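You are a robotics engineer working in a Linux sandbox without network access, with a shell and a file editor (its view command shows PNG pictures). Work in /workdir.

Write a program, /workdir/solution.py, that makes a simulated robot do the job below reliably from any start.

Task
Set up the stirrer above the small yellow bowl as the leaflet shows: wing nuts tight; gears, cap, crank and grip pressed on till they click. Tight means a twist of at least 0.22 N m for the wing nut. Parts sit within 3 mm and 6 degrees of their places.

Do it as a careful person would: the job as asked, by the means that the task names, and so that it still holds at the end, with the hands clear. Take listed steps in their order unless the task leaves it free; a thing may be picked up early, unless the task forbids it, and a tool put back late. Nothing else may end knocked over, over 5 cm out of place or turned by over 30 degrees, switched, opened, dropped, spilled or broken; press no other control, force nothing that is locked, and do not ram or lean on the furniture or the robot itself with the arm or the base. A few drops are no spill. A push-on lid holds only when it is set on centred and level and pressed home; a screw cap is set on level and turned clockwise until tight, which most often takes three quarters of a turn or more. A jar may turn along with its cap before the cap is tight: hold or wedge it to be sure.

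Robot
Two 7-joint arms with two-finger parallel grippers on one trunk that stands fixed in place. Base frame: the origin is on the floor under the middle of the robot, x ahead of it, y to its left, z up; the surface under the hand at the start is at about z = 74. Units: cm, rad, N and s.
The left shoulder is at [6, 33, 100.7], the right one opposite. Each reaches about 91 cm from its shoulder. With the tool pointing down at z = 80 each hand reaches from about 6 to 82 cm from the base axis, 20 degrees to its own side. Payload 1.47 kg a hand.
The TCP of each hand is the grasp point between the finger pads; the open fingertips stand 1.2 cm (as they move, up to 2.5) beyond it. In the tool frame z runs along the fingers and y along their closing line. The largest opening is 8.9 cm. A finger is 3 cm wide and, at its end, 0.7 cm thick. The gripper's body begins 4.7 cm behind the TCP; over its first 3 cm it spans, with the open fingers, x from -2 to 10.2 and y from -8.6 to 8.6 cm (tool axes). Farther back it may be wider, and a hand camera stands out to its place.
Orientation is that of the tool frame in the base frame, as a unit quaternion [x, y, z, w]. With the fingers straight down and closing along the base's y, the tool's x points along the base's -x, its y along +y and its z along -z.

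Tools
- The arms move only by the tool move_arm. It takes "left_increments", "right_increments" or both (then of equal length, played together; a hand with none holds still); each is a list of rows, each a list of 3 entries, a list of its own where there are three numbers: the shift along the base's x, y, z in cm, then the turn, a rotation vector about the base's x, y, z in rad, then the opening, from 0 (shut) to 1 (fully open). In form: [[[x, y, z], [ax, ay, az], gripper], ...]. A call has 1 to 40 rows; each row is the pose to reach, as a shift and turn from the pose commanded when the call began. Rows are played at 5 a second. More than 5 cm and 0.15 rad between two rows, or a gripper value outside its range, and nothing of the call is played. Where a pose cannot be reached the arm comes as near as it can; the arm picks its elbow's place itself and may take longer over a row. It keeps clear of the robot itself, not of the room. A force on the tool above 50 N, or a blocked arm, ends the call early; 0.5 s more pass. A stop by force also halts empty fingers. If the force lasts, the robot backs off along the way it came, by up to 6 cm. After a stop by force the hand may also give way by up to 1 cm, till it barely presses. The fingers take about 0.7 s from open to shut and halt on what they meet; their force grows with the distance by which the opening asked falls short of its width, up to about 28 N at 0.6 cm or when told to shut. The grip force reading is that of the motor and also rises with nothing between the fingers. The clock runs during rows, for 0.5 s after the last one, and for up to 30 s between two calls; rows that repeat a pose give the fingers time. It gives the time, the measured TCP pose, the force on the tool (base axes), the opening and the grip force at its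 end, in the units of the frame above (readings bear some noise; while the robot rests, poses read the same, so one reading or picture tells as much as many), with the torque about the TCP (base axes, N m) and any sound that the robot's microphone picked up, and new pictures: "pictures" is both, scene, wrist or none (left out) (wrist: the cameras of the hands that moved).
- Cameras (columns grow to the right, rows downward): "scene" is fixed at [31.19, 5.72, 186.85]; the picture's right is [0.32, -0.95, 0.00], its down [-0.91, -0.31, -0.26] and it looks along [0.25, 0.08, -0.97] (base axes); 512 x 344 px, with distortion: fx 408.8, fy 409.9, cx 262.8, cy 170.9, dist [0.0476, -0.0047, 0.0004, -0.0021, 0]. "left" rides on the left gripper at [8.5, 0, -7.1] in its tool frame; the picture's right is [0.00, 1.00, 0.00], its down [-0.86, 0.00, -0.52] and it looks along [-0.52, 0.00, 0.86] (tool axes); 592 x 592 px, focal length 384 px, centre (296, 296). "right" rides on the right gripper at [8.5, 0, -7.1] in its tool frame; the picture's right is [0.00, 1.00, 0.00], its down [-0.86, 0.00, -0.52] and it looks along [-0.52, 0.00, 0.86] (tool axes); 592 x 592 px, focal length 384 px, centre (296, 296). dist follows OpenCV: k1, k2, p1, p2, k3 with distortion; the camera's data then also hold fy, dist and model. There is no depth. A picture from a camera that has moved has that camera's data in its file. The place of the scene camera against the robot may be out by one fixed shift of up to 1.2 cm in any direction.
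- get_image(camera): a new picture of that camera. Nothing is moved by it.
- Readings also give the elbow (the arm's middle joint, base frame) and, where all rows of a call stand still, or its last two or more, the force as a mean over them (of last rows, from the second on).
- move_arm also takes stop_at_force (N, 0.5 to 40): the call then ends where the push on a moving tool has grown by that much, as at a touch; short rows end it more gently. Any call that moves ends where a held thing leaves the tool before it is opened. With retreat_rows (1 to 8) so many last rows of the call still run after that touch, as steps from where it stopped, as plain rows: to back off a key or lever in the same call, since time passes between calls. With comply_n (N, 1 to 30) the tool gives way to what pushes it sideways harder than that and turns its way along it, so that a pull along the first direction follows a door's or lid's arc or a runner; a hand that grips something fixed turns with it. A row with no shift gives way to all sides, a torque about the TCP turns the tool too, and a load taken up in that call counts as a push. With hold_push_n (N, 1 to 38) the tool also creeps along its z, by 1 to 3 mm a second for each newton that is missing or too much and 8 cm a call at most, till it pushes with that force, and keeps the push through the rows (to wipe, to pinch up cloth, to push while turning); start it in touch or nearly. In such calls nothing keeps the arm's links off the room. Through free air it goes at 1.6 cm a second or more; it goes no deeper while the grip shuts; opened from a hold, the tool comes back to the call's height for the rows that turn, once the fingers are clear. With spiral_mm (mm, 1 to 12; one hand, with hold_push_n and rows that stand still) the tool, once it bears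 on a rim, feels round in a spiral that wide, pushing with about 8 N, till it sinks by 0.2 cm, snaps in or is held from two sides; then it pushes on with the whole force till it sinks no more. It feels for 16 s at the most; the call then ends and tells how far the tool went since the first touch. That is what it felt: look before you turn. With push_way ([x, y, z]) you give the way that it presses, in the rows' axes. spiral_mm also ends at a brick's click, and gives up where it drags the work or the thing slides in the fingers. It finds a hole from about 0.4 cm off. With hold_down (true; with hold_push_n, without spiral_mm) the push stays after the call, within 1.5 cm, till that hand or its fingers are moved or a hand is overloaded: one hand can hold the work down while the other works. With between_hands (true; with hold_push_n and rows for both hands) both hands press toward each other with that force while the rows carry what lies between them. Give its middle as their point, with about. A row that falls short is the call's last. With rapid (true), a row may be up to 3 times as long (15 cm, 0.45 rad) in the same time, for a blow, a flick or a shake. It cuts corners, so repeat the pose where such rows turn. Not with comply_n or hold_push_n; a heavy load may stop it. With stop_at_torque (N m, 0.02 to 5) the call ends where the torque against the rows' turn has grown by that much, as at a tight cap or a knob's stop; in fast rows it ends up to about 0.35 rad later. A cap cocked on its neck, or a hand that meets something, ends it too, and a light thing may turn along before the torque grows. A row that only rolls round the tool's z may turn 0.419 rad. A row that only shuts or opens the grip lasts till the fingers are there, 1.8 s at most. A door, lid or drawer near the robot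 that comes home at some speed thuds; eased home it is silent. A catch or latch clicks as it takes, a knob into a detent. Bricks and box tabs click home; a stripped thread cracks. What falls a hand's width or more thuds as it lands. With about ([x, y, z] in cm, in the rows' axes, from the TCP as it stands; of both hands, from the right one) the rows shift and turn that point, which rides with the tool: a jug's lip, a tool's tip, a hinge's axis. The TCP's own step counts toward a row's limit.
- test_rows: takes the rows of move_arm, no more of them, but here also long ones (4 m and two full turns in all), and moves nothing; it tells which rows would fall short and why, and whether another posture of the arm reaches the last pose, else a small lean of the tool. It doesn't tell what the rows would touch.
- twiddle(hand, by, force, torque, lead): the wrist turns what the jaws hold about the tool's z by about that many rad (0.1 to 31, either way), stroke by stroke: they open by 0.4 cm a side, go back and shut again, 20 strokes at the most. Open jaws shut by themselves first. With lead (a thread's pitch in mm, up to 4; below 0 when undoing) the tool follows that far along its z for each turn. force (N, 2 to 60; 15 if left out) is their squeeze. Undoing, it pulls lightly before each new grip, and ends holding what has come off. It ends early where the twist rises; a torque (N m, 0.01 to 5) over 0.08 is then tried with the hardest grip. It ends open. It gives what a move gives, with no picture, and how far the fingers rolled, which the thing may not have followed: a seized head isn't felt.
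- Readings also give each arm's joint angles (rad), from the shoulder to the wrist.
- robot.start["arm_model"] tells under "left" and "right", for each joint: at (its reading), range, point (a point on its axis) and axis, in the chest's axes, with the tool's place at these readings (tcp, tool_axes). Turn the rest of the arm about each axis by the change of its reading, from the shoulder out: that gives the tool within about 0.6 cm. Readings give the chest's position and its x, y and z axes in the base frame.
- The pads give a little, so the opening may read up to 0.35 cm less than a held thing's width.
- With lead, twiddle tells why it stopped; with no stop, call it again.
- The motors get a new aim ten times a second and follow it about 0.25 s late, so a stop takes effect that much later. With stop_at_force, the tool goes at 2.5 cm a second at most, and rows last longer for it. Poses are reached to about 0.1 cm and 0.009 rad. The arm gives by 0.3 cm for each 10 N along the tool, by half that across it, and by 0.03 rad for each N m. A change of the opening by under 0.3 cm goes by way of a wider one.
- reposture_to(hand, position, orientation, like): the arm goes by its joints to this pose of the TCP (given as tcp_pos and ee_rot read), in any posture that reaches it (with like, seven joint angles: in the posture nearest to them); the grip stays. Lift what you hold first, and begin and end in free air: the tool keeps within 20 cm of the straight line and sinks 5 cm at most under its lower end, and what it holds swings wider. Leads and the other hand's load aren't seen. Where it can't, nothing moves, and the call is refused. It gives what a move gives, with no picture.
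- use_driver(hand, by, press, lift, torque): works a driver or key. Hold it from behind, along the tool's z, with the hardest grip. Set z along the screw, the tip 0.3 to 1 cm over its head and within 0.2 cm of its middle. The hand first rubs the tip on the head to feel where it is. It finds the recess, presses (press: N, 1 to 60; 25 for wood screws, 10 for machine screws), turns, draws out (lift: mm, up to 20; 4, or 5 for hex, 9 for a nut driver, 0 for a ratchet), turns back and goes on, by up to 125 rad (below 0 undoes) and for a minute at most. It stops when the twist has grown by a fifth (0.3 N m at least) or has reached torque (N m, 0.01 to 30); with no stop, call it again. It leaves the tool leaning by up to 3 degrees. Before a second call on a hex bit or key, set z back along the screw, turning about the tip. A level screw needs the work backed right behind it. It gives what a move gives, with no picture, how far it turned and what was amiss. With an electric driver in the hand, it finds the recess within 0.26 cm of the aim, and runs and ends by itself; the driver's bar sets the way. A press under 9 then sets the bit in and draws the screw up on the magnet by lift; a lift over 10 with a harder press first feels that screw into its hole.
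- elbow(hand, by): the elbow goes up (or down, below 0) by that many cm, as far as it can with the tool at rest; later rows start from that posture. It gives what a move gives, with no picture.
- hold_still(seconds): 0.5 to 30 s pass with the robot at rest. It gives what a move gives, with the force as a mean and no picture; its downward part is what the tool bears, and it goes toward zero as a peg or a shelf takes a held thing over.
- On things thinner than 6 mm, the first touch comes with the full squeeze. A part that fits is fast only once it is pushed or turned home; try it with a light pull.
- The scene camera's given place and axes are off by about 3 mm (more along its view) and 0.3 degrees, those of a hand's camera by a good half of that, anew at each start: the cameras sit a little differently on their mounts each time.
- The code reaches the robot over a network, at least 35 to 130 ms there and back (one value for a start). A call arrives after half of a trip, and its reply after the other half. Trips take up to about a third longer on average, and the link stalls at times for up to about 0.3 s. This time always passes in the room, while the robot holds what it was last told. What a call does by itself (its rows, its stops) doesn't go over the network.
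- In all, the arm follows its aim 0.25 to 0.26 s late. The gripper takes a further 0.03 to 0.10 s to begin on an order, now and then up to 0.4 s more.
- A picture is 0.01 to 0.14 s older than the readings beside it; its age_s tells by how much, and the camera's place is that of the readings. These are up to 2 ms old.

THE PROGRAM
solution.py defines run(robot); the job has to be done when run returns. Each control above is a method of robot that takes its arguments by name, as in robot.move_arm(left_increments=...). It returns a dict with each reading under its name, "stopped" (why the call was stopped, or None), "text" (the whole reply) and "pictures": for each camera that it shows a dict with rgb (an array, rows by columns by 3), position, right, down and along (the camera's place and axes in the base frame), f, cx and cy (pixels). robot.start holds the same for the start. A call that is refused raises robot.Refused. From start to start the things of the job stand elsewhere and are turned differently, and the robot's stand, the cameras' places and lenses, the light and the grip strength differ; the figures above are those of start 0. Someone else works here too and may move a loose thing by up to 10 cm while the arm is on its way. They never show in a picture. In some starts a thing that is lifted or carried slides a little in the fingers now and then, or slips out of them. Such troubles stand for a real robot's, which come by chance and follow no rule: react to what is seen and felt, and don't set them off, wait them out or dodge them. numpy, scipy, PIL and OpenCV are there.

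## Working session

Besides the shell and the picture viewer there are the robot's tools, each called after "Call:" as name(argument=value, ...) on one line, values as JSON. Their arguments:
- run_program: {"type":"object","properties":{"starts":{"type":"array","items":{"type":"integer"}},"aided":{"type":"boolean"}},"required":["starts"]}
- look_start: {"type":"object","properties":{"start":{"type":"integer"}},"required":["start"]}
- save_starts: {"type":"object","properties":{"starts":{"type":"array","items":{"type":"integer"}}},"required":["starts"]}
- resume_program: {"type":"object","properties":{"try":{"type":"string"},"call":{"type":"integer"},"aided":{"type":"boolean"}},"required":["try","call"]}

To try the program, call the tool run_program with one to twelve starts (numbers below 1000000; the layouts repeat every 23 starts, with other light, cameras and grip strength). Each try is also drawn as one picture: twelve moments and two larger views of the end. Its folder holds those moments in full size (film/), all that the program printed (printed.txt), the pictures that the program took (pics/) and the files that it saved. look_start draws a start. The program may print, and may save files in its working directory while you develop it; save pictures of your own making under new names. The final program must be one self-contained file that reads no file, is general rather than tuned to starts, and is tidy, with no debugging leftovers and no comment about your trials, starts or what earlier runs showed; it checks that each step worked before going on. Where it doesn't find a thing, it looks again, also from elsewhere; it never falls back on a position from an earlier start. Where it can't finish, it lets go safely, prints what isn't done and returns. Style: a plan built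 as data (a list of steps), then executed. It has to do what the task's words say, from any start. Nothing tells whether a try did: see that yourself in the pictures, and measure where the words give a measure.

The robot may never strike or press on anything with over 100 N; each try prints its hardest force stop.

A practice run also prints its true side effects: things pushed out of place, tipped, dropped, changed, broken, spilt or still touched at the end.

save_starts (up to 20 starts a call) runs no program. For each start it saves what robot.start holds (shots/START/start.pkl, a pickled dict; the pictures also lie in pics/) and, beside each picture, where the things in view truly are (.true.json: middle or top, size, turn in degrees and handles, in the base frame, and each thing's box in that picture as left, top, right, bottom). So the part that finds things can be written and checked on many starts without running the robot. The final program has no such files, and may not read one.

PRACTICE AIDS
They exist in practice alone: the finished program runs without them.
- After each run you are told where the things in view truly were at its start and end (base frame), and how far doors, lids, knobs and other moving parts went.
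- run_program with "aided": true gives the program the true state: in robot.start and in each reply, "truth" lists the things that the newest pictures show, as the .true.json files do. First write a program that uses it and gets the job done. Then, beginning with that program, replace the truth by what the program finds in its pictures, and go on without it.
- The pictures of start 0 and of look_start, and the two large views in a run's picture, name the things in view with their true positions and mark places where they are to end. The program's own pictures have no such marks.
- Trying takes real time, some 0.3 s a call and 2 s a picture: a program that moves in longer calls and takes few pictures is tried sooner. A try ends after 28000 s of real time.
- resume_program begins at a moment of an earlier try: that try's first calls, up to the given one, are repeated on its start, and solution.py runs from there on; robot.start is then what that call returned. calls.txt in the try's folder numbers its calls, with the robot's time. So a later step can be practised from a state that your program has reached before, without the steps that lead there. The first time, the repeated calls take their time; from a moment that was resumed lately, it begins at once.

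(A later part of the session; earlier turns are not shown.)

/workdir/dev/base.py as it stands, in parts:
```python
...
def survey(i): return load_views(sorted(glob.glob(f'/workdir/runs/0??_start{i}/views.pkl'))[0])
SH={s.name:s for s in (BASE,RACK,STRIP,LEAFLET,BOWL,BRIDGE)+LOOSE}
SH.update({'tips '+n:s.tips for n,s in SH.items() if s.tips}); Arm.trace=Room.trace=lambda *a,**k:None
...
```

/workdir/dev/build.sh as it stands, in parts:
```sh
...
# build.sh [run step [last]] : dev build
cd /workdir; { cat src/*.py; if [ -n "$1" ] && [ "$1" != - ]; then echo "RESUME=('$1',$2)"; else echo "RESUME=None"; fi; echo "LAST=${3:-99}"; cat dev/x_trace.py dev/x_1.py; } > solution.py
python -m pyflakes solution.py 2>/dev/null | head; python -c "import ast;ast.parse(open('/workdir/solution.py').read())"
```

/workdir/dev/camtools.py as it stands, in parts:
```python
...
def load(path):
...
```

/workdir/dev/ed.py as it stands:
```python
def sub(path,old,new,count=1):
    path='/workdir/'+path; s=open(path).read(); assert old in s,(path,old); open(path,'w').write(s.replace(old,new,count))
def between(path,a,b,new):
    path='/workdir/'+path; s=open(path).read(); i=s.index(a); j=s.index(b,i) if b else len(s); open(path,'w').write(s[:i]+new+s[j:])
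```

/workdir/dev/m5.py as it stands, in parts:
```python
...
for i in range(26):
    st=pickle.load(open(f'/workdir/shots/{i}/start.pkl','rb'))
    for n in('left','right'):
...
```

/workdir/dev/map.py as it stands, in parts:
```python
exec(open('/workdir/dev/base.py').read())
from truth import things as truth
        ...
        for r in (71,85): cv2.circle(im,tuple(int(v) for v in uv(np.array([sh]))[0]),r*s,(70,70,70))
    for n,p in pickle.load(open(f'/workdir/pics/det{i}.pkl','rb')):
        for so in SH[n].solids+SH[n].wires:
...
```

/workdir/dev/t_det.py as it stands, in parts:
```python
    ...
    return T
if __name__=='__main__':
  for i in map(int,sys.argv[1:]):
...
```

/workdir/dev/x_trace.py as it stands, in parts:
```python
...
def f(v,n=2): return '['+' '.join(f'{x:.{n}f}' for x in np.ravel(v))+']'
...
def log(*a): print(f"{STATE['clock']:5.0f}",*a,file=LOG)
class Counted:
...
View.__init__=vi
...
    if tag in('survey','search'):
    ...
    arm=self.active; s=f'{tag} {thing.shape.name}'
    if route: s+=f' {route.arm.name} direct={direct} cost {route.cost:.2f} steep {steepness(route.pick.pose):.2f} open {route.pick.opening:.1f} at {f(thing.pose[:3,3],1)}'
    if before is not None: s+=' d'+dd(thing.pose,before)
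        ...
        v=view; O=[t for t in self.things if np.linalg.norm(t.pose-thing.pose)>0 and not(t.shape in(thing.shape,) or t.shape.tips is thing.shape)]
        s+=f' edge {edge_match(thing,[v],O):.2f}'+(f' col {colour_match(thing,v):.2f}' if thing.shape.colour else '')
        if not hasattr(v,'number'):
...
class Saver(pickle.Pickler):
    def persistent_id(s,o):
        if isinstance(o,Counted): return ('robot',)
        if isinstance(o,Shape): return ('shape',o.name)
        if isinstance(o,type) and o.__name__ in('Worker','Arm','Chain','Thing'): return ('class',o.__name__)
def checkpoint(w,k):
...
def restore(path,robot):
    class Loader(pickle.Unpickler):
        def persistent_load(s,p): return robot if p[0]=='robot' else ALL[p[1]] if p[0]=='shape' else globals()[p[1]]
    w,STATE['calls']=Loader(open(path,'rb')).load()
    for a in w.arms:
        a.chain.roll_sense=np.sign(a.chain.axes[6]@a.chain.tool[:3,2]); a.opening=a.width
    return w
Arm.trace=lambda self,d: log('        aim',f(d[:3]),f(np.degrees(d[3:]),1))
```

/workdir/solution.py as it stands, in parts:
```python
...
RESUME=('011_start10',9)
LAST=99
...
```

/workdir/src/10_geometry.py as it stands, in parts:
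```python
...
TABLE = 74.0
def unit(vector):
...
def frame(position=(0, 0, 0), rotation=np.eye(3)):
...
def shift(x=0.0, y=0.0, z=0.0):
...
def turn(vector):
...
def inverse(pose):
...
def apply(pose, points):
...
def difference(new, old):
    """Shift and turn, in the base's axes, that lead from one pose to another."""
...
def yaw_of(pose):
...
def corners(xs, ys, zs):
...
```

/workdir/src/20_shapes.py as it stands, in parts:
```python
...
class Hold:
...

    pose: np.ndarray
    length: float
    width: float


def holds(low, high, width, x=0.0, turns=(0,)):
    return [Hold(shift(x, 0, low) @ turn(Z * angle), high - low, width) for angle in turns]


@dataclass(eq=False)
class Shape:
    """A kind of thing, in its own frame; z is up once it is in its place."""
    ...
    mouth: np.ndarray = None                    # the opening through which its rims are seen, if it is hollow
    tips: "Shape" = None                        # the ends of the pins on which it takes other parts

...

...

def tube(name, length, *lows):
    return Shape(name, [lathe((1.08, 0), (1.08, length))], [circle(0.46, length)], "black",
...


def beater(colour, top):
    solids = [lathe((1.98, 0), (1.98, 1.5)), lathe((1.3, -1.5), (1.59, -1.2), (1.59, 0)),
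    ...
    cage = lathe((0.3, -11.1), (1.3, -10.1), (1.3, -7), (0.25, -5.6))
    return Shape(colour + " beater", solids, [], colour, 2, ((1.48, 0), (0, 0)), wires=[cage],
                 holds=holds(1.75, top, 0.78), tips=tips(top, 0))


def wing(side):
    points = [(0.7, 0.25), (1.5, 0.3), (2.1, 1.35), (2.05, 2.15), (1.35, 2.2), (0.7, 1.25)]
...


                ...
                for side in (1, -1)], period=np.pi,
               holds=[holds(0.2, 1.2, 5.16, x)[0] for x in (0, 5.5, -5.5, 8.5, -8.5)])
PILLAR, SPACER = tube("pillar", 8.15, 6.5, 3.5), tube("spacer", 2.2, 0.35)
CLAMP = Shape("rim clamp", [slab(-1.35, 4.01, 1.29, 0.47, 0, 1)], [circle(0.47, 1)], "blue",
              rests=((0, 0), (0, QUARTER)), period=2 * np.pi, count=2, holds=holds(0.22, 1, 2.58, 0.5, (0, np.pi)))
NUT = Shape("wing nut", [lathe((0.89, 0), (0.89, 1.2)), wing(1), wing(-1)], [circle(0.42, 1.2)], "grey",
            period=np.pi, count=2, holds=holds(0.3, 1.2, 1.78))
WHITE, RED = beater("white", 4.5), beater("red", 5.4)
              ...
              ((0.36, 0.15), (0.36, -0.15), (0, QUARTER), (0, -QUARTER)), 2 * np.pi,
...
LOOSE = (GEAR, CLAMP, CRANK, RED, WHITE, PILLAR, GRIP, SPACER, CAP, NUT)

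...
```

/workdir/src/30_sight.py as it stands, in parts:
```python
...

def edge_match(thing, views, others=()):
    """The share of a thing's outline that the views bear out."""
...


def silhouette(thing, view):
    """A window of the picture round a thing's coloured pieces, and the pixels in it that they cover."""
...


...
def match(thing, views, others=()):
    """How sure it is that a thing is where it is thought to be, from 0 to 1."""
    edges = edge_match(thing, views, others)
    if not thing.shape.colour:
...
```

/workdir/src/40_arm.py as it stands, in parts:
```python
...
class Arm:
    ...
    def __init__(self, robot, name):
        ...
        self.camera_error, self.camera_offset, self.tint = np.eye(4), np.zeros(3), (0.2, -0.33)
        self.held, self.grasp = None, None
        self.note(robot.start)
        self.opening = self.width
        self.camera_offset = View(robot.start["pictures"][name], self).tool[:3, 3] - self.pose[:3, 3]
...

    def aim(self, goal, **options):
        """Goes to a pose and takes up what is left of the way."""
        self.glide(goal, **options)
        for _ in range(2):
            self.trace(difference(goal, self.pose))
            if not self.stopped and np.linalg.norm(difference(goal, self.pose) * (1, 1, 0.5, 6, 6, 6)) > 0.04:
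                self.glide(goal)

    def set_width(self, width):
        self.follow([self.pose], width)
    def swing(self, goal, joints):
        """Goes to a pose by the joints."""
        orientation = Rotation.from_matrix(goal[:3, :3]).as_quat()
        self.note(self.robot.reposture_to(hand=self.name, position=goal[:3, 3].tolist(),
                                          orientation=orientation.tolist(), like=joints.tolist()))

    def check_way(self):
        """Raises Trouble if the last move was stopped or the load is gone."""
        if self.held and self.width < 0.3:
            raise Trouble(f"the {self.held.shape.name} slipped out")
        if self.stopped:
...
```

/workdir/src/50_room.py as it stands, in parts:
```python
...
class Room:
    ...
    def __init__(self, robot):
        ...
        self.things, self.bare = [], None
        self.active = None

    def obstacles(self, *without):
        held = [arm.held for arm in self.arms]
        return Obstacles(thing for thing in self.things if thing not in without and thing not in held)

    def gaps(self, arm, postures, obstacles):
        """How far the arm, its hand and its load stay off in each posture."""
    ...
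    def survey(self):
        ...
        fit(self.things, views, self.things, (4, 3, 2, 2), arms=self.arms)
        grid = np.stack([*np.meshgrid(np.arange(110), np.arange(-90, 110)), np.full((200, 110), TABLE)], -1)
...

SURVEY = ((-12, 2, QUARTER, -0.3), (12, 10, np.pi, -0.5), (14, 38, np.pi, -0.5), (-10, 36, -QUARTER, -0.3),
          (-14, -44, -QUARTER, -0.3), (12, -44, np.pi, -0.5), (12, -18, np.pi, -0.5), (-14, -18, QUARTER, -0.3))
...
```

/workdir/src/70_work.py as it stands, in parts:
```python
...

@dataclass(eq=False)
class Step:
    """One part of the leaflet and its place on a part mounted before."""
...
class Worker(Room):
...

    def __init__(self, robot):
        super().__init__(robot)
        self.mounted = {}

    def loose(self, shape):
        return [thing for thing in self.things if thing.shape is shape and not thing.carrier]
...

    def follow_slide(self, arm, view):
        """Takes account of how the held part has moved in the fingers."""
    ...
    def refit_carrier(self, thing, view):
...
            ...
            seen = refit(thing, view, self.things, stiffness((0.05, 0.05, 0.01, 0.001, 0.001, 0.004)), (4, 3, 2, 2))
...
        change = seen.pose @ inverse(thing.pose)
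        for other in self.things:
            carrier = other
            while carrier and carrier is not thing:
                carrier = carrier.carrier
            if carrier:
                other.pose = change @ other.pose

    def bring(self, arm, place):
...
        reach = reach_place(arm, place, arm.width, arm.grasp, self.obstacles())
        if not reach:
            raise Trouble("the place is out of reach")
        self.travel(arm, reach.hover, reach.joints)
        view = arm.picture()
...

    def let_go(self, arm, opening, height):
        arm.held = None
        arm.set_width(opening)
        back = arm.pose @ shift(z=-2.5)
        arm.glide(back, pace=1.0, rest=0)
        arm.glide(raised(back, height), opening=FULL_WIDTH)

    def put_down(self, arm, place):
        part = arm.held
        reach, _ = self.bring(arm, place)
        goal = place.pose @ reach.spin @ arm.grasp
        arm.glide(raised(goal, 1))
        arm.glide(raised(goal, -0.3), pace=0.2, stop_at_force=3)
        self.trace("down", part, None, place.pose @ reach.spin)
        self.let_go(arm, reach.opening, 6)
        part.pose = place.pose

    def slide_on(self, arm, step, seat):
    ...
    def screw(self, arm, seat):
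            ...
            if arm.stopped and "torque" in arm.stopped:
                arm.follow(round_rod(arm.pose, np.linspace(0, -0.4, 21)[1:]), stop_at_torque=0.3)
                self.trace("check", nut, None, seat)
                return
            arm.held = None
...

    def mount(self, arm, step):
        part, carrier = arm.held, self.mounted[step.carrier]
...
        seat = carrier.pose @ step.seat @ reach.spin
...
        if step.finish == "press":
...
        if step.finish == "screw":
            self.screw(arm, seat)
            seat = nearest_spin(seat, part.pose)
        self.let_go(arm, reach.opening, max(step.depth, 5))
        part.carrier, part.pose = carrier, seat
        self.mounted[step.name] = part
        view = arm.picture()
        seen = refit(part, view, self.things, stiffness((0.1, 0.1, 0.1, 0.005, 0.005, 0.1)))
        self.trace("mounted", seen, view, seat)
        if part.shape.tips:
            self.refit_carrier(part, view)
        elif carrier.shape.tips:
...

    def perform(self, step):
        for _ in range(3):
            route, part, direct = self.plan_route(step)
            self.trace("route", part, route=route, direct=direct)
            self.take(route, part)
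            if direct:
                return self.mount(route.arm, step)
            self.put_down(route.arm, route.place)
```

View /workdir/pics/a.png

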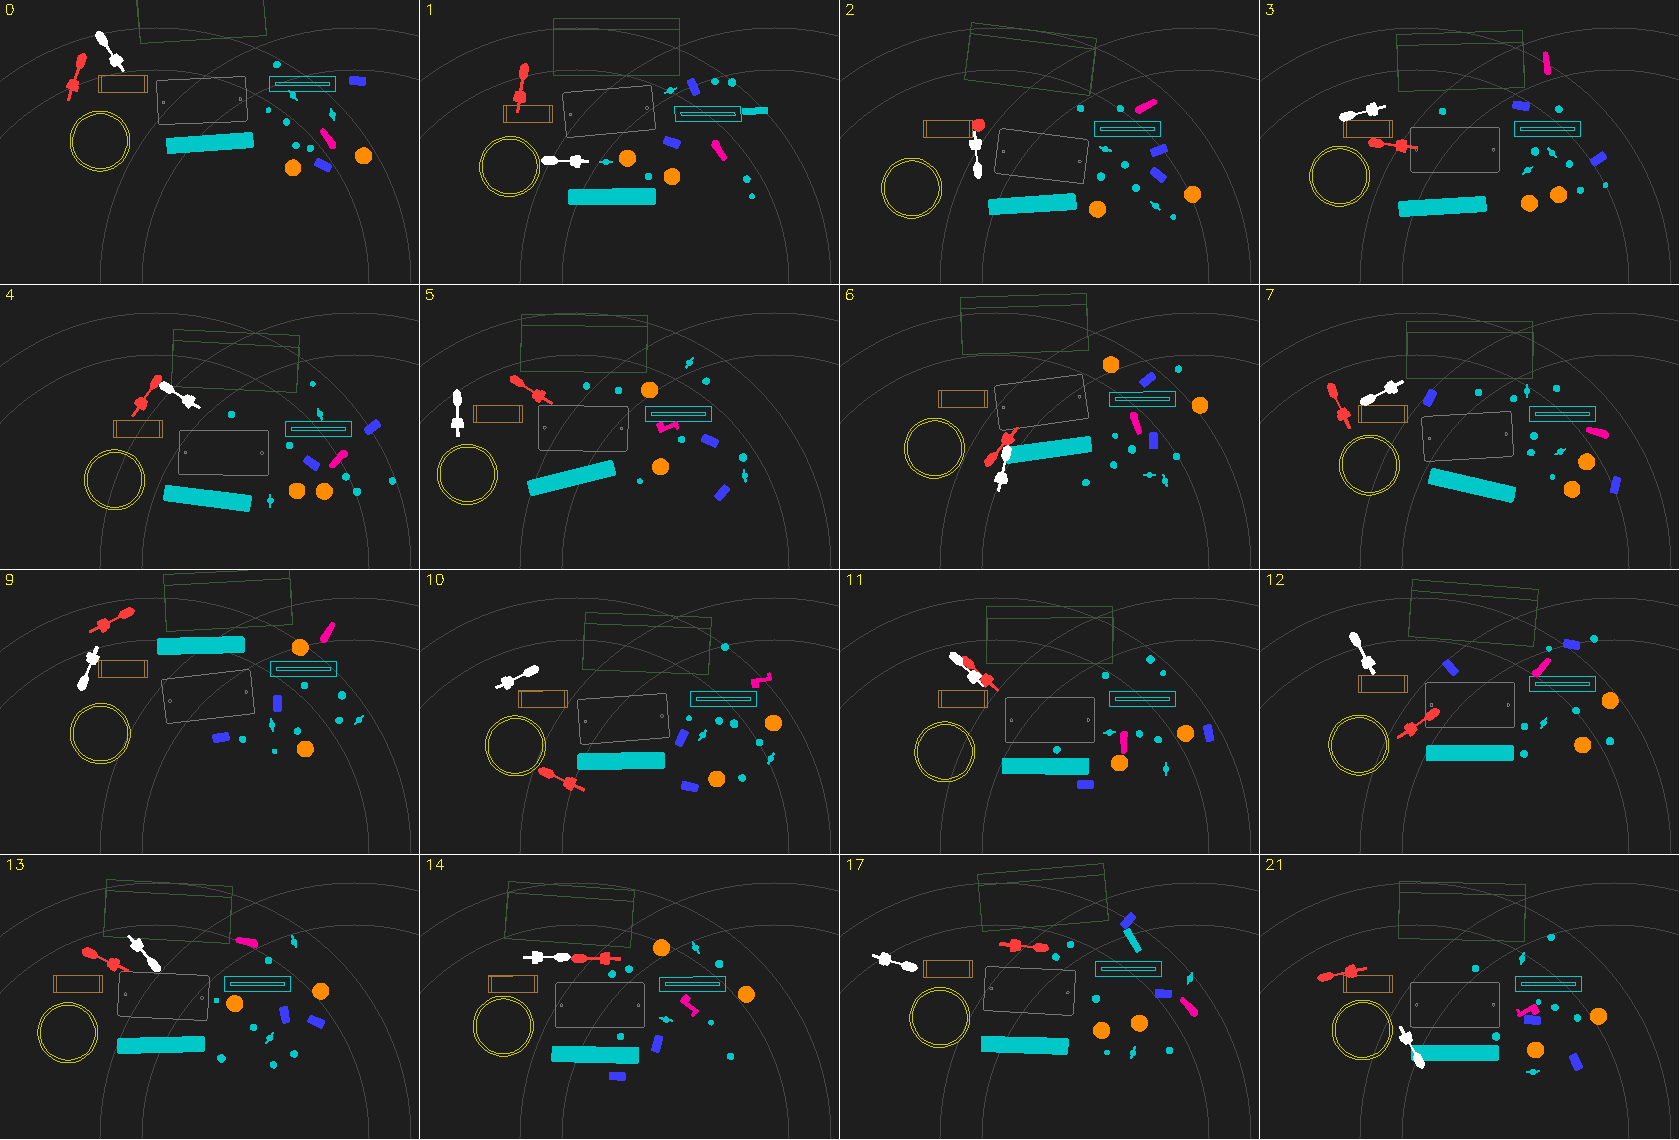

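```bash
cd /workdir; export OMP_NUM_THREADS=1 OPENBLAS_NUM_THREADS=1; PYTHONPATH=dev python - <<'E'
from ed import *
p='src/20_shapes.py'
between(p,"    pose: np.ndarray\n    length","@dataclass(eq=False)\nclass Shape",'''    pose: np.ndarray
    length: float
    width: float
    cost: float = 0.0


def holds(low, high, width, x=0.0, turns=(0,), cost=0.0):
    return [Hold(shift(x, 0, low) @ turn(Z * angle), high - low, width, cost) for angle in turns]


''')
sub(p,"""    tips: "Shape" = None ""","""    flip: np.ndarray = None                     # the move that turns it over, if it looks the same then
    tips: "Shape" = None """)
between(p,"def tube(name","def beater(",'''def turned_over(height):
    return shift(z=height) @ turn(X * np.pi)


def tube(name, length, grips):
    return Shape(name, [lathe((1.08, 0), (1.08, length))], [circle(0.46, length)], "black",
                 rests=((0, 0), (QUARTER, 0)), count=2, holds=grips, flip=turned_over(length))


''')
between(p,'''    return Shape(colour + " beater"''',"def wing(",'''    grips = (holds(1.75, top, 0.78) + holds(0.25, 1.5, 3.96, cost=0.3) + holds(-0.8, 1.5, 3.96, cost=0.2)
             + holds(-5.2, -1.7, 0.55, cost=0.8))
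    return Shape(colour + " beater", solids, [], colour, 2, ((1.48, 0), (0, 0)), wires=[cage], holds=grips,
                 tips=tips(top, 0))


''')
sub(p,"holds=[holds(0.2, 1.2, 5.16, x)[0] for x in (0, 5.5, -5.5, 8.5, -8.5)])","holds=[holds(0.2, 1.2, 5.16, x, cost=0.05 * abs(x))[0] for x in (0, 5.5, -5.5, 8.5, -8.5)])")
sub(p,'''PILLAR, SPACER = tube("pillar", 8.15, 6.5, 3.5), tube("spacer", 2.2, 0.35)''','''PILLAR = tube("pillar", 8.15, holds(6.5, 8.15, 2.16) + holds(3.5, 8.15, 2.16, cost=0.1))
SPACER = tube("spacer", 2.2, holds(0.35, 2.2, 2.16))''')
sub(p,'''count=2, holds=holds(0.22, 1, 2.58, 0.5, (0, np.pi)))''','''count=2, flip=turned_over(1),
              holds=holds(0.22, 1, 2.58, 0.5, (0, np.pi)) + holds(0.22, 1, 5.36, 1.33, (QUARTER, -QUARTER), 0.3))''')
sub(p,'''period=np.pi, count=2, holds=holds(0.3, 1.2, 1.78))''','''period=np.pi, count=2, holds=holds(0.3, 1.2, 1.78))''')
sub(p,'''holds=holds(0.3, 1.87, 2.18, 0, (0, np.pi)), tips=tips(4.25, CRANK_THROW))''','''holds=holds(0.3, 1.87, 2.18, 0, (0, np.pi)) + holds(0.2, 2.8, 6.78, 2.31, (QUARTER, -QUARTER), 0.8),
              tips=tips(4.25, CRANK_THROW))''')
sub(p,"LOOSE = (","POST = Shape(\"arm's foot\", [lathe((7, 0), (7, 34))])\nLOOSE = (")

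p='src/30_sight.py'
between(p,"def edge_match(","def silhouette(",'''def edge_match(things, views, others=()):
    """The share of the outlines of some things that the views bear out."""
    weights = np.concatenate([[]] + [edge_equations(*outline(thing, view, others), view, 3)[1]
                                     for thing in things for view in views])
    return weights.sum() / (len(weights) + 10)


''')
sub(p,"edges = edge_match(thing, views, others)","edges = edge_match([thing], views, others)")

p='src/40_arm.py'
between(p,"    def aim(self","    def set_width",'''    def aim(self, goal, **options):
        """Goes to a pose and takes up what is left of the way."""
        self.glide(goal, **options)
        if not self.stopped and np.linalg.norm(difference(goal, self.pose) * (1, 1, 0.5, 6, 6, 6)) > 0.07:
            self.glide(goal)

''')
between(p,"        orientation = Rotation.from_matrix(goal","    def check_way",'''        orientation = Rotation.from_matrix(goal[:3, :3]).as_quat()
        try:
            self.note(self.robot.reposture_to(hand=self.name, position=goal[:3, 3].tolist(),
                                              orientation=orientation.tolist(), like=joints.tolist()))
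        except self.robot.Refused as refusal:
            raise Trouble(f"the {self.name} arm cannot go there: {refusal}") from None

''')
sub(p,"        self.held, self.grasp = None, None\n","        self.held, self.grasp = None, None\n        self.shunned = []\n")

p='src/50_room.py'
between(p,"    def obstacles(self","    def gaps(",'''    def obstacles(self, *without):
        held = [arm.held for arm in self.arms]
        return Obstacles(thing for thing in self.things + self.feet if thing not in without and thing not in held)

''')
sub(p,"        self.active = None\n","        self.feet = [Thing(POST, shift(*arm.chain.points[0][:2], TABLE)) for arm in self.arms]\n        self.active = None\n")
between(p,"        grid = np.stack([*np.meshgrid(np.arange(110)","SURVEY = (",'''        self.chart_table(views)
        self.trace("survey", views)

    def chart_table(self, views):
        """Notes where the views show bare table, or table with a part on it."""
        grid = np.stack([*np.meshgrid(np.arange(29, 100), np.arange(-90, 110)), np.full((200, 71), TABLE)], -1)
        wood = sum(view.sample(np.pad(view.colours["wood"][2:-2, 2:-2], 2), view.project(grid)) for view in views) > 0
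        parts = Obstacles(thing for thing in self.things if thing.shape.holds)
        covered = cKDTree(parts.cloud[:, :2]).query(grid[..., :2])[0] < 2
        self.bare = cKDTree(grid[wood | covered][:, :2])

    def is_table(self, points):
        return np.mean(self.bare.query(points[:, :2])[0] < 1) > 0.97

    def two_looks(self, spot):
        """Pictures of a spot from two sides."""
        for arm in self.active, self.nearest_arm(spot):
            first = np.linalg.norm(arm.chain.points[0] - spot) < 80 and self.look(arm, spot, 32, floor=TABLE + 20)
            if first:
                second = self.look(arm, spot, 32, yaw_of(arm.pose @ DOWN) + 1.6, floor=TABLE + 20)
                return [first, second] if second else [first]
        return []

    def find_near(self, shape, spot):
        """Looks for a thing round a spot; returns it, or None."""
        views = self.two_looks(np.r_[spot[:2], TABLE])
        self.trace("search", views)
        if not views:
            return None
        if shape.colour:
            return next(iter(find_small([shape], views, self.things, self.allowed)), None)
        others = [thing for thing in self.things if thing.shape is not shape and not (shape is BASE and thing.carrier)]
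        thing = find_large(shape, views, spot[:2], (16, 16), others)
        return thing if edge_match([thing], views, others) > 0.3 else None

    def search(self, shape, spots):
        """Looks for a missing thing round one spot after another."""
        for spot in spots:
            thing = self.find_near(shape, spot)
            if thing:
                self.things.append(thing)
                return

    def search_table(self, shape):
        side = -1 if shape in (BOWL, WHITE, RED) else 1
        self.search(shape, [self.base.pose[:3, 3] + (x, side * y, 0) for x, y in SEARCH])


SEARCH = ((-10, -25), (15, -25), (15, -50), (-10, -50), (-16, 0), (14, 4), (15, 30), (-10, 30), (5, 52))
''')
E
cat > src/60_grasps.py <<'E'
# ---------------------------------------------------------------- choosing grasps

TILTS = [0.0] + [side * tilt for tilt in (0.2, 0.4, 0.6, 0.8, 1.0, 1.25, 1.5, 1.8, 2.1) for side in (1, -1)]
HOVER = 9.0


def spins(period):
    return [turn(Z * angle) for angle in np.arange(0, 2 * np.pi - 0.01, period or np.pi / 12)]


def steepness(pose):
    """The angle between the fingers and the plumb line."""
    return math.acos(np.clip(-pose[2, 2], -1, 1))


def levelled(thing):
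    """The pose of a thing; if it is round and lies, rolled so that its y is level."""
    axis = thing.pose[:3, 2]
    if thing.shape.period or axis[2] > 0.99:
        return thing.pose
    across = unit(np.cross(Z, axis))
    return frame(thing.pose[:3, 3], np.array([np.cross(across, axis), across, axis]).T)


def grasp_on(hold, tilt):
    """The tool's pose, in a thing's frame, at which the pads' lowest corner meets the hold's low end."""
    rise = 1.5 * (abs(math.cos(tilt)) + abs(math.sin(tilt)))
    return hold.pose @ shift(z=rise) @ pointing(0, tilt) @ shift(z=1.5 - tip_reach(hold.width))


def off_table(pose, width):
    """A tool pose, lifted in the plane of the pads as far as the fingertips need."""
    fingers = finger_solids(round(width, 1)) + finger_solids(round(min(width + 1.4, FULL_WIDTH), 1))
    lowest = min(apply(pose, solid.points)[:, 2].min() for solid in fingers)
    upward = Z - pose[2, 1] * pose[:3, 1]
    return frame(upward / upward[2] * max(TABLE + 0.2 - lowest, 0)) @ pose


def bite(hold, grasp):
    """How long a piece of the hold lies between the pads."""
    line = apply(inverse(grasp) @ hold.pose, np.outer(np.linspace(0, hold.length, 40), Z))
    depth = tip_reach(hold.width) - line[:, 2]
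    return hold.length * np.mean((np.abs(line[:, 0]) < 1.5) & (depth > -0.01) & (depth < 4))


@dataclass
class Reach:
    """One way for a hand to come to a thing or to a place."""

    cost: float
    pose: np.ndarray
    hover: np.ndarray
    joints: np.ndarray
    opening: float
    spin: np.ndarray        # the move that shows no change in the thing and that this way takes for granted


def awkwardness(arm, pose):
    """The cost of a tool pose: for leaning, for reaching across, and for being like one that failed."""
    across = max(-pose[1, 3] * np.sign(arm.chain.points[0, 1]) - 15, 0)
    failures = sum(np.linalg.norm(difference(pose, failed) * (1, 1, 1, 12, 12, 12)) < 4 for failed in arm.shunned)
    return steepness(pose) ** 2 + 3 * pose[2, 1] ** 2 + 0.002 * across ** 2 + 0.7 * failures


def best_reach(arm, options, width, around, everything):
    """The best Reach among options of (spin, poses from the innermost to the hover), or None."""
    options = [(spin, poses) for spin, poses in options if np.linalg.norm(poses[0][:3, 3] - arm.chain.points[0]) < 92]
    if not options:
        return None
    inner, within = arm.chain.solve([poses[0] for _, poses in options])
    options, inner = list(itertools.compress(options, within)), inner[within]
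    if not options:
        return None
    outer, within = arm.chain.solve([poses[-1] for _, poses in options], near=inner)
    within &= np.maximum(np.abs(inner[:, 6]), np.abs(outer[:, 6])) < 2.75
    costs = ([awkwardness(arm, poses[0]) for _, poses in options] + 0.04 * np.abs(outer - arm.joints).max(1)
             + 0.03 * np.abs(outer[:, 6]) + np.maximum(1 - np.minimum(inner[:, 3], outer[:, 3]), 0))
    best = None
    for k in sorted(np.flatnonzero(within), key=lambda k: costs[k]):
        if best and best.cost <= costs[k]:
            break
        spin, poses = options[k]
        if min(map(everything.link_gap, arm.chain.forward(np.array([inner[k], outer[k]]))[1])) < 1:
            continue
        for spare in (2.0, 1.4, 0.8):
            opening = min(width + spare, FULL_WIDTH)
            if everything.gap(poses[0], hand_solids(opening), 0.1) < 0.08:
                continue
            gap = min(around.gap(raised(pose, 0.8), hand_solids(opening), 1.0) for pose in poses)
            cost = costs[k] + 1.5 * (1 - gap) ** 2 + 0.15 * (2 - spare) ** 2
            if gap > 0.15 and (not best or cost < best.cost):
                best = Reach(cost, poses[0], poses[-1], outer[k], opening, spin)
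            if gap > 0.9:
                break
    return best


@dataclass
class Place:
    """Where a thing is to go, and how it gets there from above."""

    pose: np.ndarray
    period: float           # the turns about its z that are as good; 0 for any
    depth: float = 0.0      # how far it sinks after its first possible touch
    drop: float = 0.0       # how far above its seat it may be let go
    tilt: float = 3.0       # the greatest angle of the fingers to its z


@dataclass
class Pick:
    """One way for an arm to take a thing."""

    arm: Arm
    hold: Hold
    grasp: np.ndarray       # the tool's pose in the thing's frame
    reach: Reach

    @property
    def cost(self):
        return self.reach.cost + self.hold.cost


def pick_at(arm, thing, hold, tilt, around):
    """The best Pick by one arm at one hold and tilt, or None."""
    pose, moves, options = levelled(thing), spins(thing.shape.period), []
    if thing.shape.flip is not None:
        moves += [thing.shape.flip @ spin for spin in moves]
    for spin in moves:
        tool = pose @ spin @ grasp_on(hold, tilt)
        if steepness(tool) < 1.15 and abs(tool[2, 1]) < 0.56:
            tool = off_table(tool, hold.width)
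            if bite(hold, inverse(pose @ spin) @ tool) > min(0.6 * hold.length, 1.2):
                options.append((spin, [tool @ shift(z=-back) for back in (0, 2, 5, HOVER)]))
    everything = Obstacles([thing])
    if options and everything.gap(options[0][1][0], finger_solids(round(hold.width + 0.5, 1)), 0.1) < -0.1:
        return None
    everything.cloud = np.vstack([everything.cloud, around.cloud])
    reach = best_reach(arm, options, hold.width, around, everything)
    return reach and Pick(arm, hold, inverse(pose @ reach.spin) @ reach.pose, reach)


def picks(arms, thing, around, most_tilt=3.0):
    """The ways to take a thing, the straightest first."""
    for tilt, hold, arm in itertools.product(TILTS, thing.shape.holds, arms):
        pick = abs(tilt) <= most_tilt and pick_at(arm, thing, hold, tilt, around)
        if pick:
            yield pick


def reach_place(arm, place, width, grasp, around):
    heights = np.linspace(place.drop, place.depth + 4.5, 4)
    tools = [(spin, place.pose @ spin @ grasp) for spin in spins(place.period)]
    options = [(spin, [raised(tool, height) for height in heights]) for spin, tool in tools if steepness(tool) < 1.65]
    return best_reach(arm, options, width, around, around)


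def best_pick(candidates, place, around, good=0.0):
    """The Pick that brings a thing to a place at the least cost, or at a good one, with that cost."""
    least, best = np.inf, None
    for pick in candidates:
        lean = steepness(place.pose @ pick.grasp) ** 2 if place.pose[2, 2] > 0.99 else 0.0
        if least < lean + 0.3 or least < good:
            break
        put = pick.cost + lean < least and reach_place(pick.arm, place, pick.hold.width, pick.grasp, around)
        if put and pick.cost + put.cost < least:
            least, best = pick.cost + put.cost, pick
    return least, best


E
PYTHONPATH=dev python - <<'E'
from ed import *
p='src/70_work.py'
between(p,"    def loose(self","    def follow_slide(",'''    def loose(self, shape=None):
        return [thing for thing in self.things if thing.shape.holds and not thing.carrier and shape in (None, thing.shape)]

    def place_for(self, step):
        period = 0.0 if step.finish == "screw" else step.shape.period
        tilt = {"set": 1.6, "press": 0.8, "screw": 0.0}[step.finish]
        drop = step.stop if step.finish == "set" else 0.0
        return Place(self.planned(step.carrier).pose @ step.seat, period, step.depth, drop, tilt)

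    def planned(self, name):
        """A part as it is mounted, or as it will be."""
        if name in self.mounted:
            return self.mounted[name]
        step = next(step for step in self.plan if step.name == name)
        return Thing(step.shape, self.planned(step.carrier).pose @ step.seat)

    def next_step(self, shape):
        return next((step for step in self.plan if step.shape is shape and step.name not in self.mounted), None)

    def site(self, step):
        """What stays on the table, and the stirrer as it will stand before a step."""
        fixtures = [thing for thing in self.things if not thing.shape.holds] + self.feet
        return fixtures + [self.planned(earlier.name) for earlier in self.plan[:self.plan.index(step)]]

    def resting_places(self, thing, rest):
        """Free places on the table where a thing could be put down, the handiest first."""
        others = [other for other in self.things if other is not thing] + self.site(self.plan[-1])
        shape, tree = thing.shape, cKDTree(Obstacles(others).cloud[:, :2])
        spots = corners(np.arange(32, 72, 3), np.arange(-60, 76, 3), (TABLE,))
        reaches = np.array([np.linalg.norm((spots - arm.chain.points[0])[:, :2], axis=1) for arm in self.arms])
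        clear = tree.query(spots[:, :2])[0]
        far = reaches.max(0) if self.nearest_arm(thing.heart) is self.right else np.abs(reaches[0] - 46) + 50
        upright, tried = not shape.period and rest == (0, 0), []
        for k in np.argsort(np.maximum(far, 58) - 2 * np.minimum(clear, 10)):
            if clear[k] < 4 or any(np.linalg.norm(spots[k] - spot) < 7 for spot in tried):
                continue
            for yaw in [0] if upright else np.arange(0, shape.period or 2 * np.pi, np.pi / 4):
                pose = resting(shape, rest, yaw, spots[k, :2])
                points = apply(pose, shape.cloud)
                if tree.query(points[:, :2])[0].min() > 2.5 and self.is_table(np.vstack([points, spots[k] + circle(3, 0)])):
                    tried.append(spots[k])
                    yield Place(pose, shape.period)

    def plan_move(self, part):
        """A Pick and a resting place, if possible one from which the part can be mounted; or None."""
        around, step = self.obstacles(part), self.next_step(part.shape)
        candidates = sorted(picks(self.arms, part, around), key=lambda pick: pick.cost)
        place, later, fallback = self.place_for(step), Obstacles(self.site(step)), None
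        present = min(part.shape.rests, key=lambda rest: np.linalg.norm(resting(part.shape, rest, 0)[2, :3] - levelled(part)[2, :3]))
        for rest in dict.fromkeys([part.shape.rests[0], present]) if candidates else ():
            for stop in itertools.islice(self.resting_places(part, rest), 24):
                pick = best_pick(candidates[:16], stop, around, 2.5)[1]
                if pick:
                    fallback = fallback or (pick, stop)
                    onward = picks(self.arms, Thing(part.shape, stop.pose), around, place.tilt)
                    if best_pick(onward, place, later, 3.0)[0] < 3.0:
                        return pick, stop
        return fallback

    def lying_on(self, part):
        """The loose things that lie on a part."""
        tree = cKDTree(part.cloud)
        for other in self.loose():
            gaps, nearest = tree.query(other.cloud)
            rise = (other.cloud - part.cloud[nearest])[gaps < 0.7, 2]
            if other is not part and len(rise) and rise.mean() > 0.15:
                yield other

    def in_the_way(self, part):
        """A loose thing without which a part could be taken, or None."""
        tree = cKDTree(part.cloud)
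        near = sorted(self.loose(), key=lambda other: tree.query(other.cloud)[0].min())[1:4]
        return next((other for other in near if any(picks(self.arms, part, self.obstacles(part, other)))), None)

    def move_aside(self, part, patience=2):
        """Puts a part in a handier place, after whatever keeps it from being taken."""
        move = self.plan_move(part)
        if move:
            self.trace("route", part, pick=move[0], direct=False)
            self.take(move[0], part)
            return self.put_down(move[0].arm, move[1])
        other = patience and self.in_the_way(part)
        if not other:
            raise Trouble(f"there is no way to take the {part.shape.name}")
        self.move_aside(other, patience - 1)

    def forget(self, part):
        """Gives up what was known of a part, and looks for it round where it was."""
        self.things.remove(part)
        self.search(part.shape, [part.heart])

    def take(self, pick, part):
        arm, hold, reach = pick.arm, pick.hold, pick.reach
        part.pose = levelled(part) @ reach.spin
        arm.shunned.append(reach.pose)
        self.travel(arm, reach.hover, reach.joints)
        if arm.width < 6:
            arm.set_width(FULL_WIDTH)
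        view, others = arm.picture(), [thing for thing in self.things if thing is not part]
        seen = refit(part, view, others, lying_prior(part), (10, 7, 5, 3, 2))
        self.trace("hover", seen, view, part.pose)
        if match(seen, [view], others) < 0.35:
            self.forget(part)
            raise Trouble(f"the {part.shape.name} is not where it was")
        part.pose = seen.pose
        goal = off_table(part.pose @ pick.grasp, hold.width)
        arm.aim(goal @ shift(z=-3.2), opening=reach.opening)
        arm.glide(goal, pace=0.5, stop_at_force=5)
        if not arm.stopped:
            arm.set_width(0)
        self.trace("closed", part)
        if arm.stopped or arm.width < 0.2 or abs(arm.width + 0.1 - hold.width) > 0.5 or not self.anchor(arm, part, hold):
            arm.set_width(reach.opening)
            arm.glide(reach.hover, pace=1.5)
            arm.set_width(FULL_WIDTH)
            self.forget(part)
            raise Trouble(f"the fingers missed the {part.shape.name}")
        arm.glide(raised(arm.pose, 7), pace=1.5)
        arm.check_way()
        arm.shunned.pop()

    def anchor(self, arm, part, hold):
        """Measures how the fingers have closed on a part that still lies; whether it is there."""
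        middle = apply(inverse(arm.pose) @ part.pose @ hold.pose, Z * hold.length / 2)
        part.pose = frame(-middle[1] * arm.pose[:3, 1]) @ part.pose
        firm = lying_prior(part) is FLAT and part.shape is not BOWL and abs(arm.pose[2, 1]) < 0.1
        spreads = (0.1, 0.1, 0.01, 0.003, 0.003, 0.05) if firm else (0.15, 0.15, 0.1, 0.03, 0.03, 0.05)
        view, others = arm.picture(), [thing for thing in self.things if thing is not part]
        seen = refit(part, view, others, stiffness(spreads, lever=apply(arm.pose, middle) - part.pose[:3, 3]))
        self.trace("anchor", seen, view, part.pose)
        if edge_match([seen], [view], others) > 0.2:
            part.pose = seen.pose
            arm.held, arm.grasp = part, inverse(part.pose) @ arm.pose
        return arm.held is part

''')
between(p,"        self.trace(\"carrier\"","    def let_go(",'''        self.trace("carrier", seen, view, thing.pose)
        self.move_along(thing, seen.pose)

    def move_along(self, thing, pose):
        """Gives a thing a new pose, and moves what it carries with it."""
        change = pose @ inverse(thing.pose)
        for other in self.things:
            carrier = other
            while carrier and carrier is not thing:
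                carrier = carrier.carrier
            if carrier:
                other.pose = change @ other.pose

    def find_base_again(self):
        base = self.find_near(BASE, self.base.pose[:3, 3])
        if not base:
            raise Trouble("the base is not in sight")
        self.move_along(self.base, base.pose @ turn(Z * np.pi * (base.pose[:3, 0] @ self.base.pose[:3, 0] < 0)))

    def bring(self, arm, place):
        """Carries what the hand holds to above a place, and looks there."""
        reach = reach_place(arm, place, arm.width, arm.grasp, self.obstacles())
        if not reach:
            raise Trouble("the place is out of reach")
        arm.shunned.append(reach.pose)
        self.travel(arm, reach.hover, reach.joints)
        arm.shunned.pop()
        view = arm.picture()
        self.follow_slide(arm, view)
        return reach, view

''')
sub(p,'"""Fits a thing that takes other parts, and moves along what it carries."""','"""Fits a thing that takes other parts."""')
sub(p,"        part.pose = place.pose\n","        part.pose = place.pose @ reach.spin\n")
sub(p,'''                arm.follow(round_rod(arm.pose, np.linspace(0, -0.4, 21)[1:]), stop_at_torque=0.3)
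                self.trace("check", nut, None, seat)
''','')
sub(p,'''    def __init__(self, robot):
        super().__init__(robot)
        self.mounted = {}''','''    def __init__(self, robot, plan):
        super().__init__(robot)
        self.plan, self.mounted = plan, {}''')
between(p,"    def mount(self",None,'''    def mount(self, arm, step):
        part, carrier = arm.held, self.mounted[step.carrier]
        reach, view = self.bring(arm, self.place_for(step))
        self.trace(f"standing {edge_match(self.mounted.values(), [view], self.things):.2f}", part)
        if edge_match(self.mounted.values(), [view], self.things) < 0.15:
            self.find_base_again()
            reach, view = self.bring(arm, self.place_for(step))
        self.refit_carrier(carrier, view)
        seat = carrier.pose @ step.seat @ reach.spin
        arm.aim(raised(seat @ arm.grasp, step.depth + 0.4))
        self.trace("above", part, None, raised(seat, step.depth + 0.4))
        self.slide_on(arm, step, seat)
        if step.finish == "press":
            self.press(arm, seat)
        if step.finish == "screw":
            self.screw(arm, seat)
        self.let_go(arm, reach.opening, max(step.depth, 5))
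        part.pose = nearest_spin(seat, part.pose) if step.finish == "screw" else carrier.pose @ step.seat
        self.confirm(arm, step, part)

    def confirm(self, arm, step, part):
        """Looks whether a part sits in its place."""
        view, others = arm.picture(), [thing for thing in self.things if thing is not part]
        seen = refit(part, view, others, stiffness((0.1, 0.1, 0.1, 0.005, 0.005, 0.1)))
        self.trace("mounted", seen, view, part.pose)
        part.carrier, self.mounted[step.name] = self.mounted[step.carrier], part
        for thing in part, part.carrier:
            if thing.shape.tips:
                self.refit_carrier(thing, view)

    def free_hands(self):
        """Puts down whatever a hand still holds after a trouble, or looks for what it has lost."""
        arm = self.active
        part = arm.held
        if part and arm.width < 0.3:
            arm.held = None
            arm.glide(raised(arm.pose, 4), opening=FULL_WIDTH)
            self.forget(part)
        elif part:
            around = self.obstacles()
            arm.glide(raised(arm.pose, max(TABLE + 19 - part.cloud[:, 2].min(), 0)), pace=1.5)
            for rest in part.shape.rests:
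                for stop in itertools.islice(self.resting_places(part, rest), 24):
                    if reach_place(arm, stop, arm.width, arm.grasp, around):
                        return self.put_down(arm, stop)
            raise Trouble(f"there is no place for the {part.shape.name}")

    def advance(self, step):
        """Mounts a step's part, or does the next thing that is needed for that."""
        if not self.loose(step.shape):
            self.search_table(step.shape)
        place, parts = self.place_for(step), self.loose(step.shape)
        if not parts:
            raise Trouble(f"no {step.shape.name} is in sight")
        seat = cKDTree(apply(place.pose, step.shape.cloud))
        blockers = [other for other in self.loose() if other not in parts and seat.query(other.cloud)[0].min() < 0.7]
        free = [part for part in parts if not any(self.lying_on(part))]
        if blockers or not free:
            return self.move_aside(blockers[0] if blockers else next(self.lying_on(parts[0])))
        routes = []
        for part in free:
            around = self.obstacles(part)
            routes.append((*best_pick(picks(self.arms, part, around, place.tilt), place, around), part))
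        cost, pick, part = min(routes, key=lambda route: route[0])
        if not pick:
            return self.move_aside(part)
        self.trace(f"route {cost:.1f}", part, pick=pick, direct=True)
        self.take(pick, part)
        self.mount(pick.arm, step)

    def clear_site(self):
        """Moves one part that lies where the stirrer goes or would be shut in by it; whether there was one."""
        stirrer = cKDTree(Obstacles(self.planned(step.name) for step in self.plan).cloud)
        for part in self.loose():
            site = Obstacles(self.site(self.next_step(part.shape)))
            if part.shape is not BOWL and (stirrer.query(part.cloud)[0].min() < 1.0 or not any(
                    pick.cost < 2.5 for pick in picks(self.arms, part, site))) and part not in self.cleared:
                self.cleared.append(part)
                self.move_aside(part)
                return True
        return False

    def perform(self, step):
        """Works at a step till it is done; whether it is."""
        for _ in range(10):
            try:
                self.free_hands()
                if step is self.plan[0] and self.clear_site():
                    continue
                self.advance(step)
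            except Trouble as trouble:
                print(f"{step.name}: {trouble}")
                self.trace(f"!! {trouble}")
            if step.name in self.mounted:
                return True
        return False


''')
sub(p,"self.plan, self.mounted = plan, {}","self.plan, self.mounted, self.cleared = plan, {}, []")
p='dev/x_trace.py'
sub(p,"def trace(self,tag,thing,view=None,before=None,route=None,direct=None):","def trace(self,tag,thing=None,view=None,before=None,pick=None,direct=None):\n    route=pick\n    if thing is None: return log(tag)")
sub(p,"s+=f' {route.arm.name} direct={direct} cost {route.cost:.2f} steep {steepness(route.pick.pose):.2f} open {route.pick.opening:.1f} at {f(thing.pose[:3,3],1)}'","s+=f' {route.arm.name} direct={direct} hold {thing.shape.holds.index(route.hold)} cost {route.cost:.2f} steep {steepness(route.reach.pose):.2f} open {route.reach.opening:.1f} at {f(thing.pose[:3,3],1)}'")
sub(p,"edge_match(thing,[v],O)","edge_match([thing],[v],O)")
sub(p,"BOWL,BRIDGE)+LOOSE}","BOWL,BRIDGE,POST)+LOOSE}")
sub(p,"        if isinstance(o,Shape)","        if isinstance(o,list) and o and isinstance(o[0],Step): return ('plan',)\n        if isinstance(o,Shape)")
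sub(p,"return robot if p[0]=='robot' else","return robot if p[0]=='robot' else make_plan() if p[0]=='plan' else")
sub(p,"a.opening=a.width\n","a.opening=a.width; a.__dict__.setdefault('shunned',[])\n    w.__dict__.setdefault('plan',make_plan()); w.__dict__.setdefault('cleared',[]); w.feet=[Thing(POST, shift(*arm.chain.points[0][:2], TABLE)) for arm in w.arms]\n")
E
cat > dev/x_1.py <<'E'
def run(robot):
    robot=Counted(robot); first=0
    if RESUME: w=restore(f'/workdir/runs/{RESUME[0]}/cp{RESUME[1]:02d}.pkl',robot); first=RESUME[1]; pickle.dump({a.name:a.camera_offset for a in w.arms},open('offsets.pkl','wb'))
    else: w=Worker(robot,make_plan()); w.survey(); w.mounted['base']=w.base
    for k,step in list(enumerate(w.plan))[first:LAST]:
        STATE['step']=step.name; checkpoint(w,k)
        try:
            if not w.perform(step): print('not done',step.name); break
        except Exception as e:
            log('!!',traceback.format_exc()[-700:]); print(step.name,repr(e)); break
    else: w.park(w.active)
E
cat > dev/t_plan.py <<'E'
exec(open('/workdir/dev/base.py').read())
import time
OUT=[]
def g(self,goal,*a,opening=None,**k):
    q,ok=self.chain.solve(goal,near=self.joints); self.joints=q[0]; self.pose=goal; self.stopped=None
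    if opening: self.width=opening
    if not ok[0]: OUT.append('!glide')
def sw(self,goal,joints): self.pose,self.joints,self.stopped=goal,joints,None
Arm.glide=g; Arm.swing=sw
def take(w,pick,part):
    a=pick.arm; part.pose=levelled(part)@pick.reach.spin; a.shunned.append(pick.reach.pose)
    w.travel(a,pick.reach.hover,pick.reach.joints); a.width=pick.hold.width; a.shunned.pop()
    a.held,a.grasp=part,pick.grasp; a.glide(raised(pick.reach.pose,7))
    OUT.append(f'[{part.shape.name[:3]}{part.shape.holds.index(pick.hold)}{a.name[0]} {steepness(pick.reach.pose):.1f}c{pick.cost:.1f}')
def put(w,a,place,tag='*'):
    part=a.held; reach=reach_place(a,place,a.width,a.grasp,w.obstacles())
    if not reach: raise Trouble('out of reach')
    w.travel(a,reach.hover,reach.joints); a.held=None; a.glide(raised(reach.pose@shift(z=-2.5),max(place.depth,5)),opening=8.88)
    part.pose=place.pose; OUT.append(f'/{steepness(reach.pose):.1f}c{reach.cost:.1f}{tag}'+(str(place.pose[:2,3].round().astype(int)) if tag else '')+']'); return part
def mount(w,a,step):
    part=put(w,a,w.place_for(step),''); part.carrier=w.mounted[step.carrier]; w.mounted[step.name]=part
Worker.take=take; Worker.put_down=put; Worker.mount=mount
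Room.search_table=lambda w,s:None
def setup(i):
    robot=types.SimpleNamespace(start=pickle.load(open(f'/workdir/shots/{i}/start.pkl','rb')))
    w=Worker(robot,make_plan()); w.things=[Thing(SH[n],p) for n,p in pickle.load(open(f'/workdir/pics/det{i}.pkl','rb'))]
    w.base,w.leaflet=w.things[:2]
    if w.base.pose[1,0]<0: w.base.pose=w.base.pose@turn(Z*np.pi)
    w.chart_table([v for v in survey(i)[0] if v.tag=='s']); w.mounted['base']=w.base; w.active=w.right
    for a in w.arms: a.glide(raised(a.pose,5))
    return w
if __name__=='__main__':
  for i in map(int,sys.argv[1:]):
    w=setup(i); s=f'{i}:'; T0=time.time()
    for step in w.plan:
        t0=time.time(); OUT.clear()
        for _ in range(6):
            try:
                if step is w.plan[0] and w.clear_site(): continue
                w.advance(step)
            except Trouble as e: OUT.append(f'!!{e}'); w.left.held=w.right.held=None; break
            if step.name in w.mounted: break
        if step.name not in w.mounted:
            part=(w.loose(step.shape) or [Thing(step.shape,np.eye(4))])[0]; part.pose=w.place_for(step).pose; OUT.append('!!FAIL')
            part.carrier=w.mounted[step.carrier]; w.mounted[step.name]=part
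        o=''.join(OUT); dt=time.time()-t0
        if '!' in o or '*' in o or dt>8 or max(map(float,re.findall(r'c(\d+\.\d)',o)))>1: s+=f' {o}{dt:.0f}s'
    print(s,f'total {time.time()-T0:.0f}s',flush=True)
E
(timeout 560 python dev/t_plan.py 0 1 2 3 4 5 6 7 > /tmp/p1.txt 2>&1 &  timeout 560 python dev/t_plan.py 9 10 11 12 13 14 17 21 > /tmp/p2.txt 2>&1; wait); cat /tmp/p1.txt /tmp/p2.txt
```

```text
0: !!there is no way to take the white beater!!FAIL8s !!there is no way to take the wing nut!!FAIL2s [win0r 0.0c0.0/0.0c0.1*[50  0]][win0l 0.0c0.1/0.0c0.2]2s !!there is no way to take the white beater!!FAIL8s [cra1r 0.1c0.1/0.1c0.1*[47 -3]][cra1l 0.2c0.2/0.2c0.2]2s !!no grip is in sight!!FAIL0s total 38s
1: !glide[pil0l 0.4c0.6/0.4c0.2]3s [win0l 0.0c1.1/0.0c0.1]0s [red3l 0.1c1.1/0.0c0.2*[32 66]][red0l 0.7c0.6/0.8c0.7]6s total 25s
2: [whi2l 0.6c1.0/0.6c0.5*[35 63]][whi0l 0.7c0.5/0.8c0.7]7s total 21s
3: [red2l 0.5c1.5/0.0c0.1*[35 75]][bow1l 0.3c0.4/0.3c0.4]8s [whi0l 0.7c1.1/0.8c0.7]2s [cra1r 0.2c0.2/0.3c0.2*[32 -3]][cra1l 0.2c0.2/0.2c0.2]3s total 23s
4: [whi0l 0.3c0.2/1.2c1.6]4s [red2l 0.3c0.4/0.3c0.2*[32 66]][red0l 0.7c0.6/0.8c0.7]9s total 33s
5: [win0l 0.4c0.2/0.4c0.3*[41 -9]][win0l 0.0c0.0/0.0c0.0]1s [red0l 0.5c1.4/1.5c3.2]2s [cra3l 0.3c1.9/0.3c0.2*[30 73]][cra3l 0.8c1.5!glide/0.8c1.1]3s total 21s
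6: [whi0r 0.3c0.8/1.2c1.7]3s [red0l 0.5c1.6/1.5c3.3]4s total 24s
7: [whi0l 0.6c1.5/1.0c1.1]3s [red0l 0.9c1.2/0.6c0.5]4s total 20s
9: !!there is no way to take the white beater!!FAIL8s !!there is no way to take the white beater!!FAIL7s [cra1r 0.2c0.1/0.3c0.2*[35  6]][cra1l 0.2c0.2/0.2c0.2]4s total 36s
10: [cra3r 0.1c0.9/0.1c0.1*[ 36 -10]][cra2l 0.8c1.6/0.8c0.8]3s total 21s
11: [win0l 0.2c0.1/0.2c0.2*[32  6]][win0l 0.0c0.1/0.0c0.1]1s [red0l 0.6c1.4/0.2c0.2*[32 72]][whi0l 0.5c2.2/1.5c2.4]9s total 29s
12: [red0l 0.1c0.1/0.0c0.1*[35 72]][bow1l 0.3c0.4/0.3c0.4]7s !!no wing nut is in sight!!FAIL0s [whi3l 0.0c0.9/0.0c0.1*[35  6]][whi0l 0.7c0.6/0.8c0.7]7s [cra1l 0.1c1.1/0.4c0.3]1s total 29s
13: [win0r 0.0c0.1!glide/0.0c0.4]0s [whi3l 0.0c0.9/0.0c0.1*[32 66]][whi0l 0.7c0.5/0.8c0.7]7s [red1l 0.4c1.2/1.3c1.7]3s [cra1r 0.5c0.4/0.5c0.4*[35 -6]][cra1l 0.2c0.2/0.2c0.2]2s total 25s
14: [spa0r 0.8c1.9/0.8c0.7]2s [red0l 0.3c0.4/0.2c0.2*[35 -6]][whi0l 0.3c0.7/1.5c2.4]6s [cra3l 0.1c0.9/0.1c0.2*[34 -8]][cra3l 0.8c1.5!glide/0.8c0.9]3s total 28s
17: [whi0l 0.1c0.2/1.5c2.4]3s [red0l 0.5c0.4/1.0c1.1]2s total 21s
21: !!there is no way to take the red beater!!FAIL11s [whi1l 0.4c0.8/1.2c1.7]3s !!there is no way to take the red beater!!FAIL7s [cra2r 0.2c0.9/0.2c0.1*[34 -8]][cra3l 0.8c1.6!glide/0.8c1.1]5s total 44s
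```

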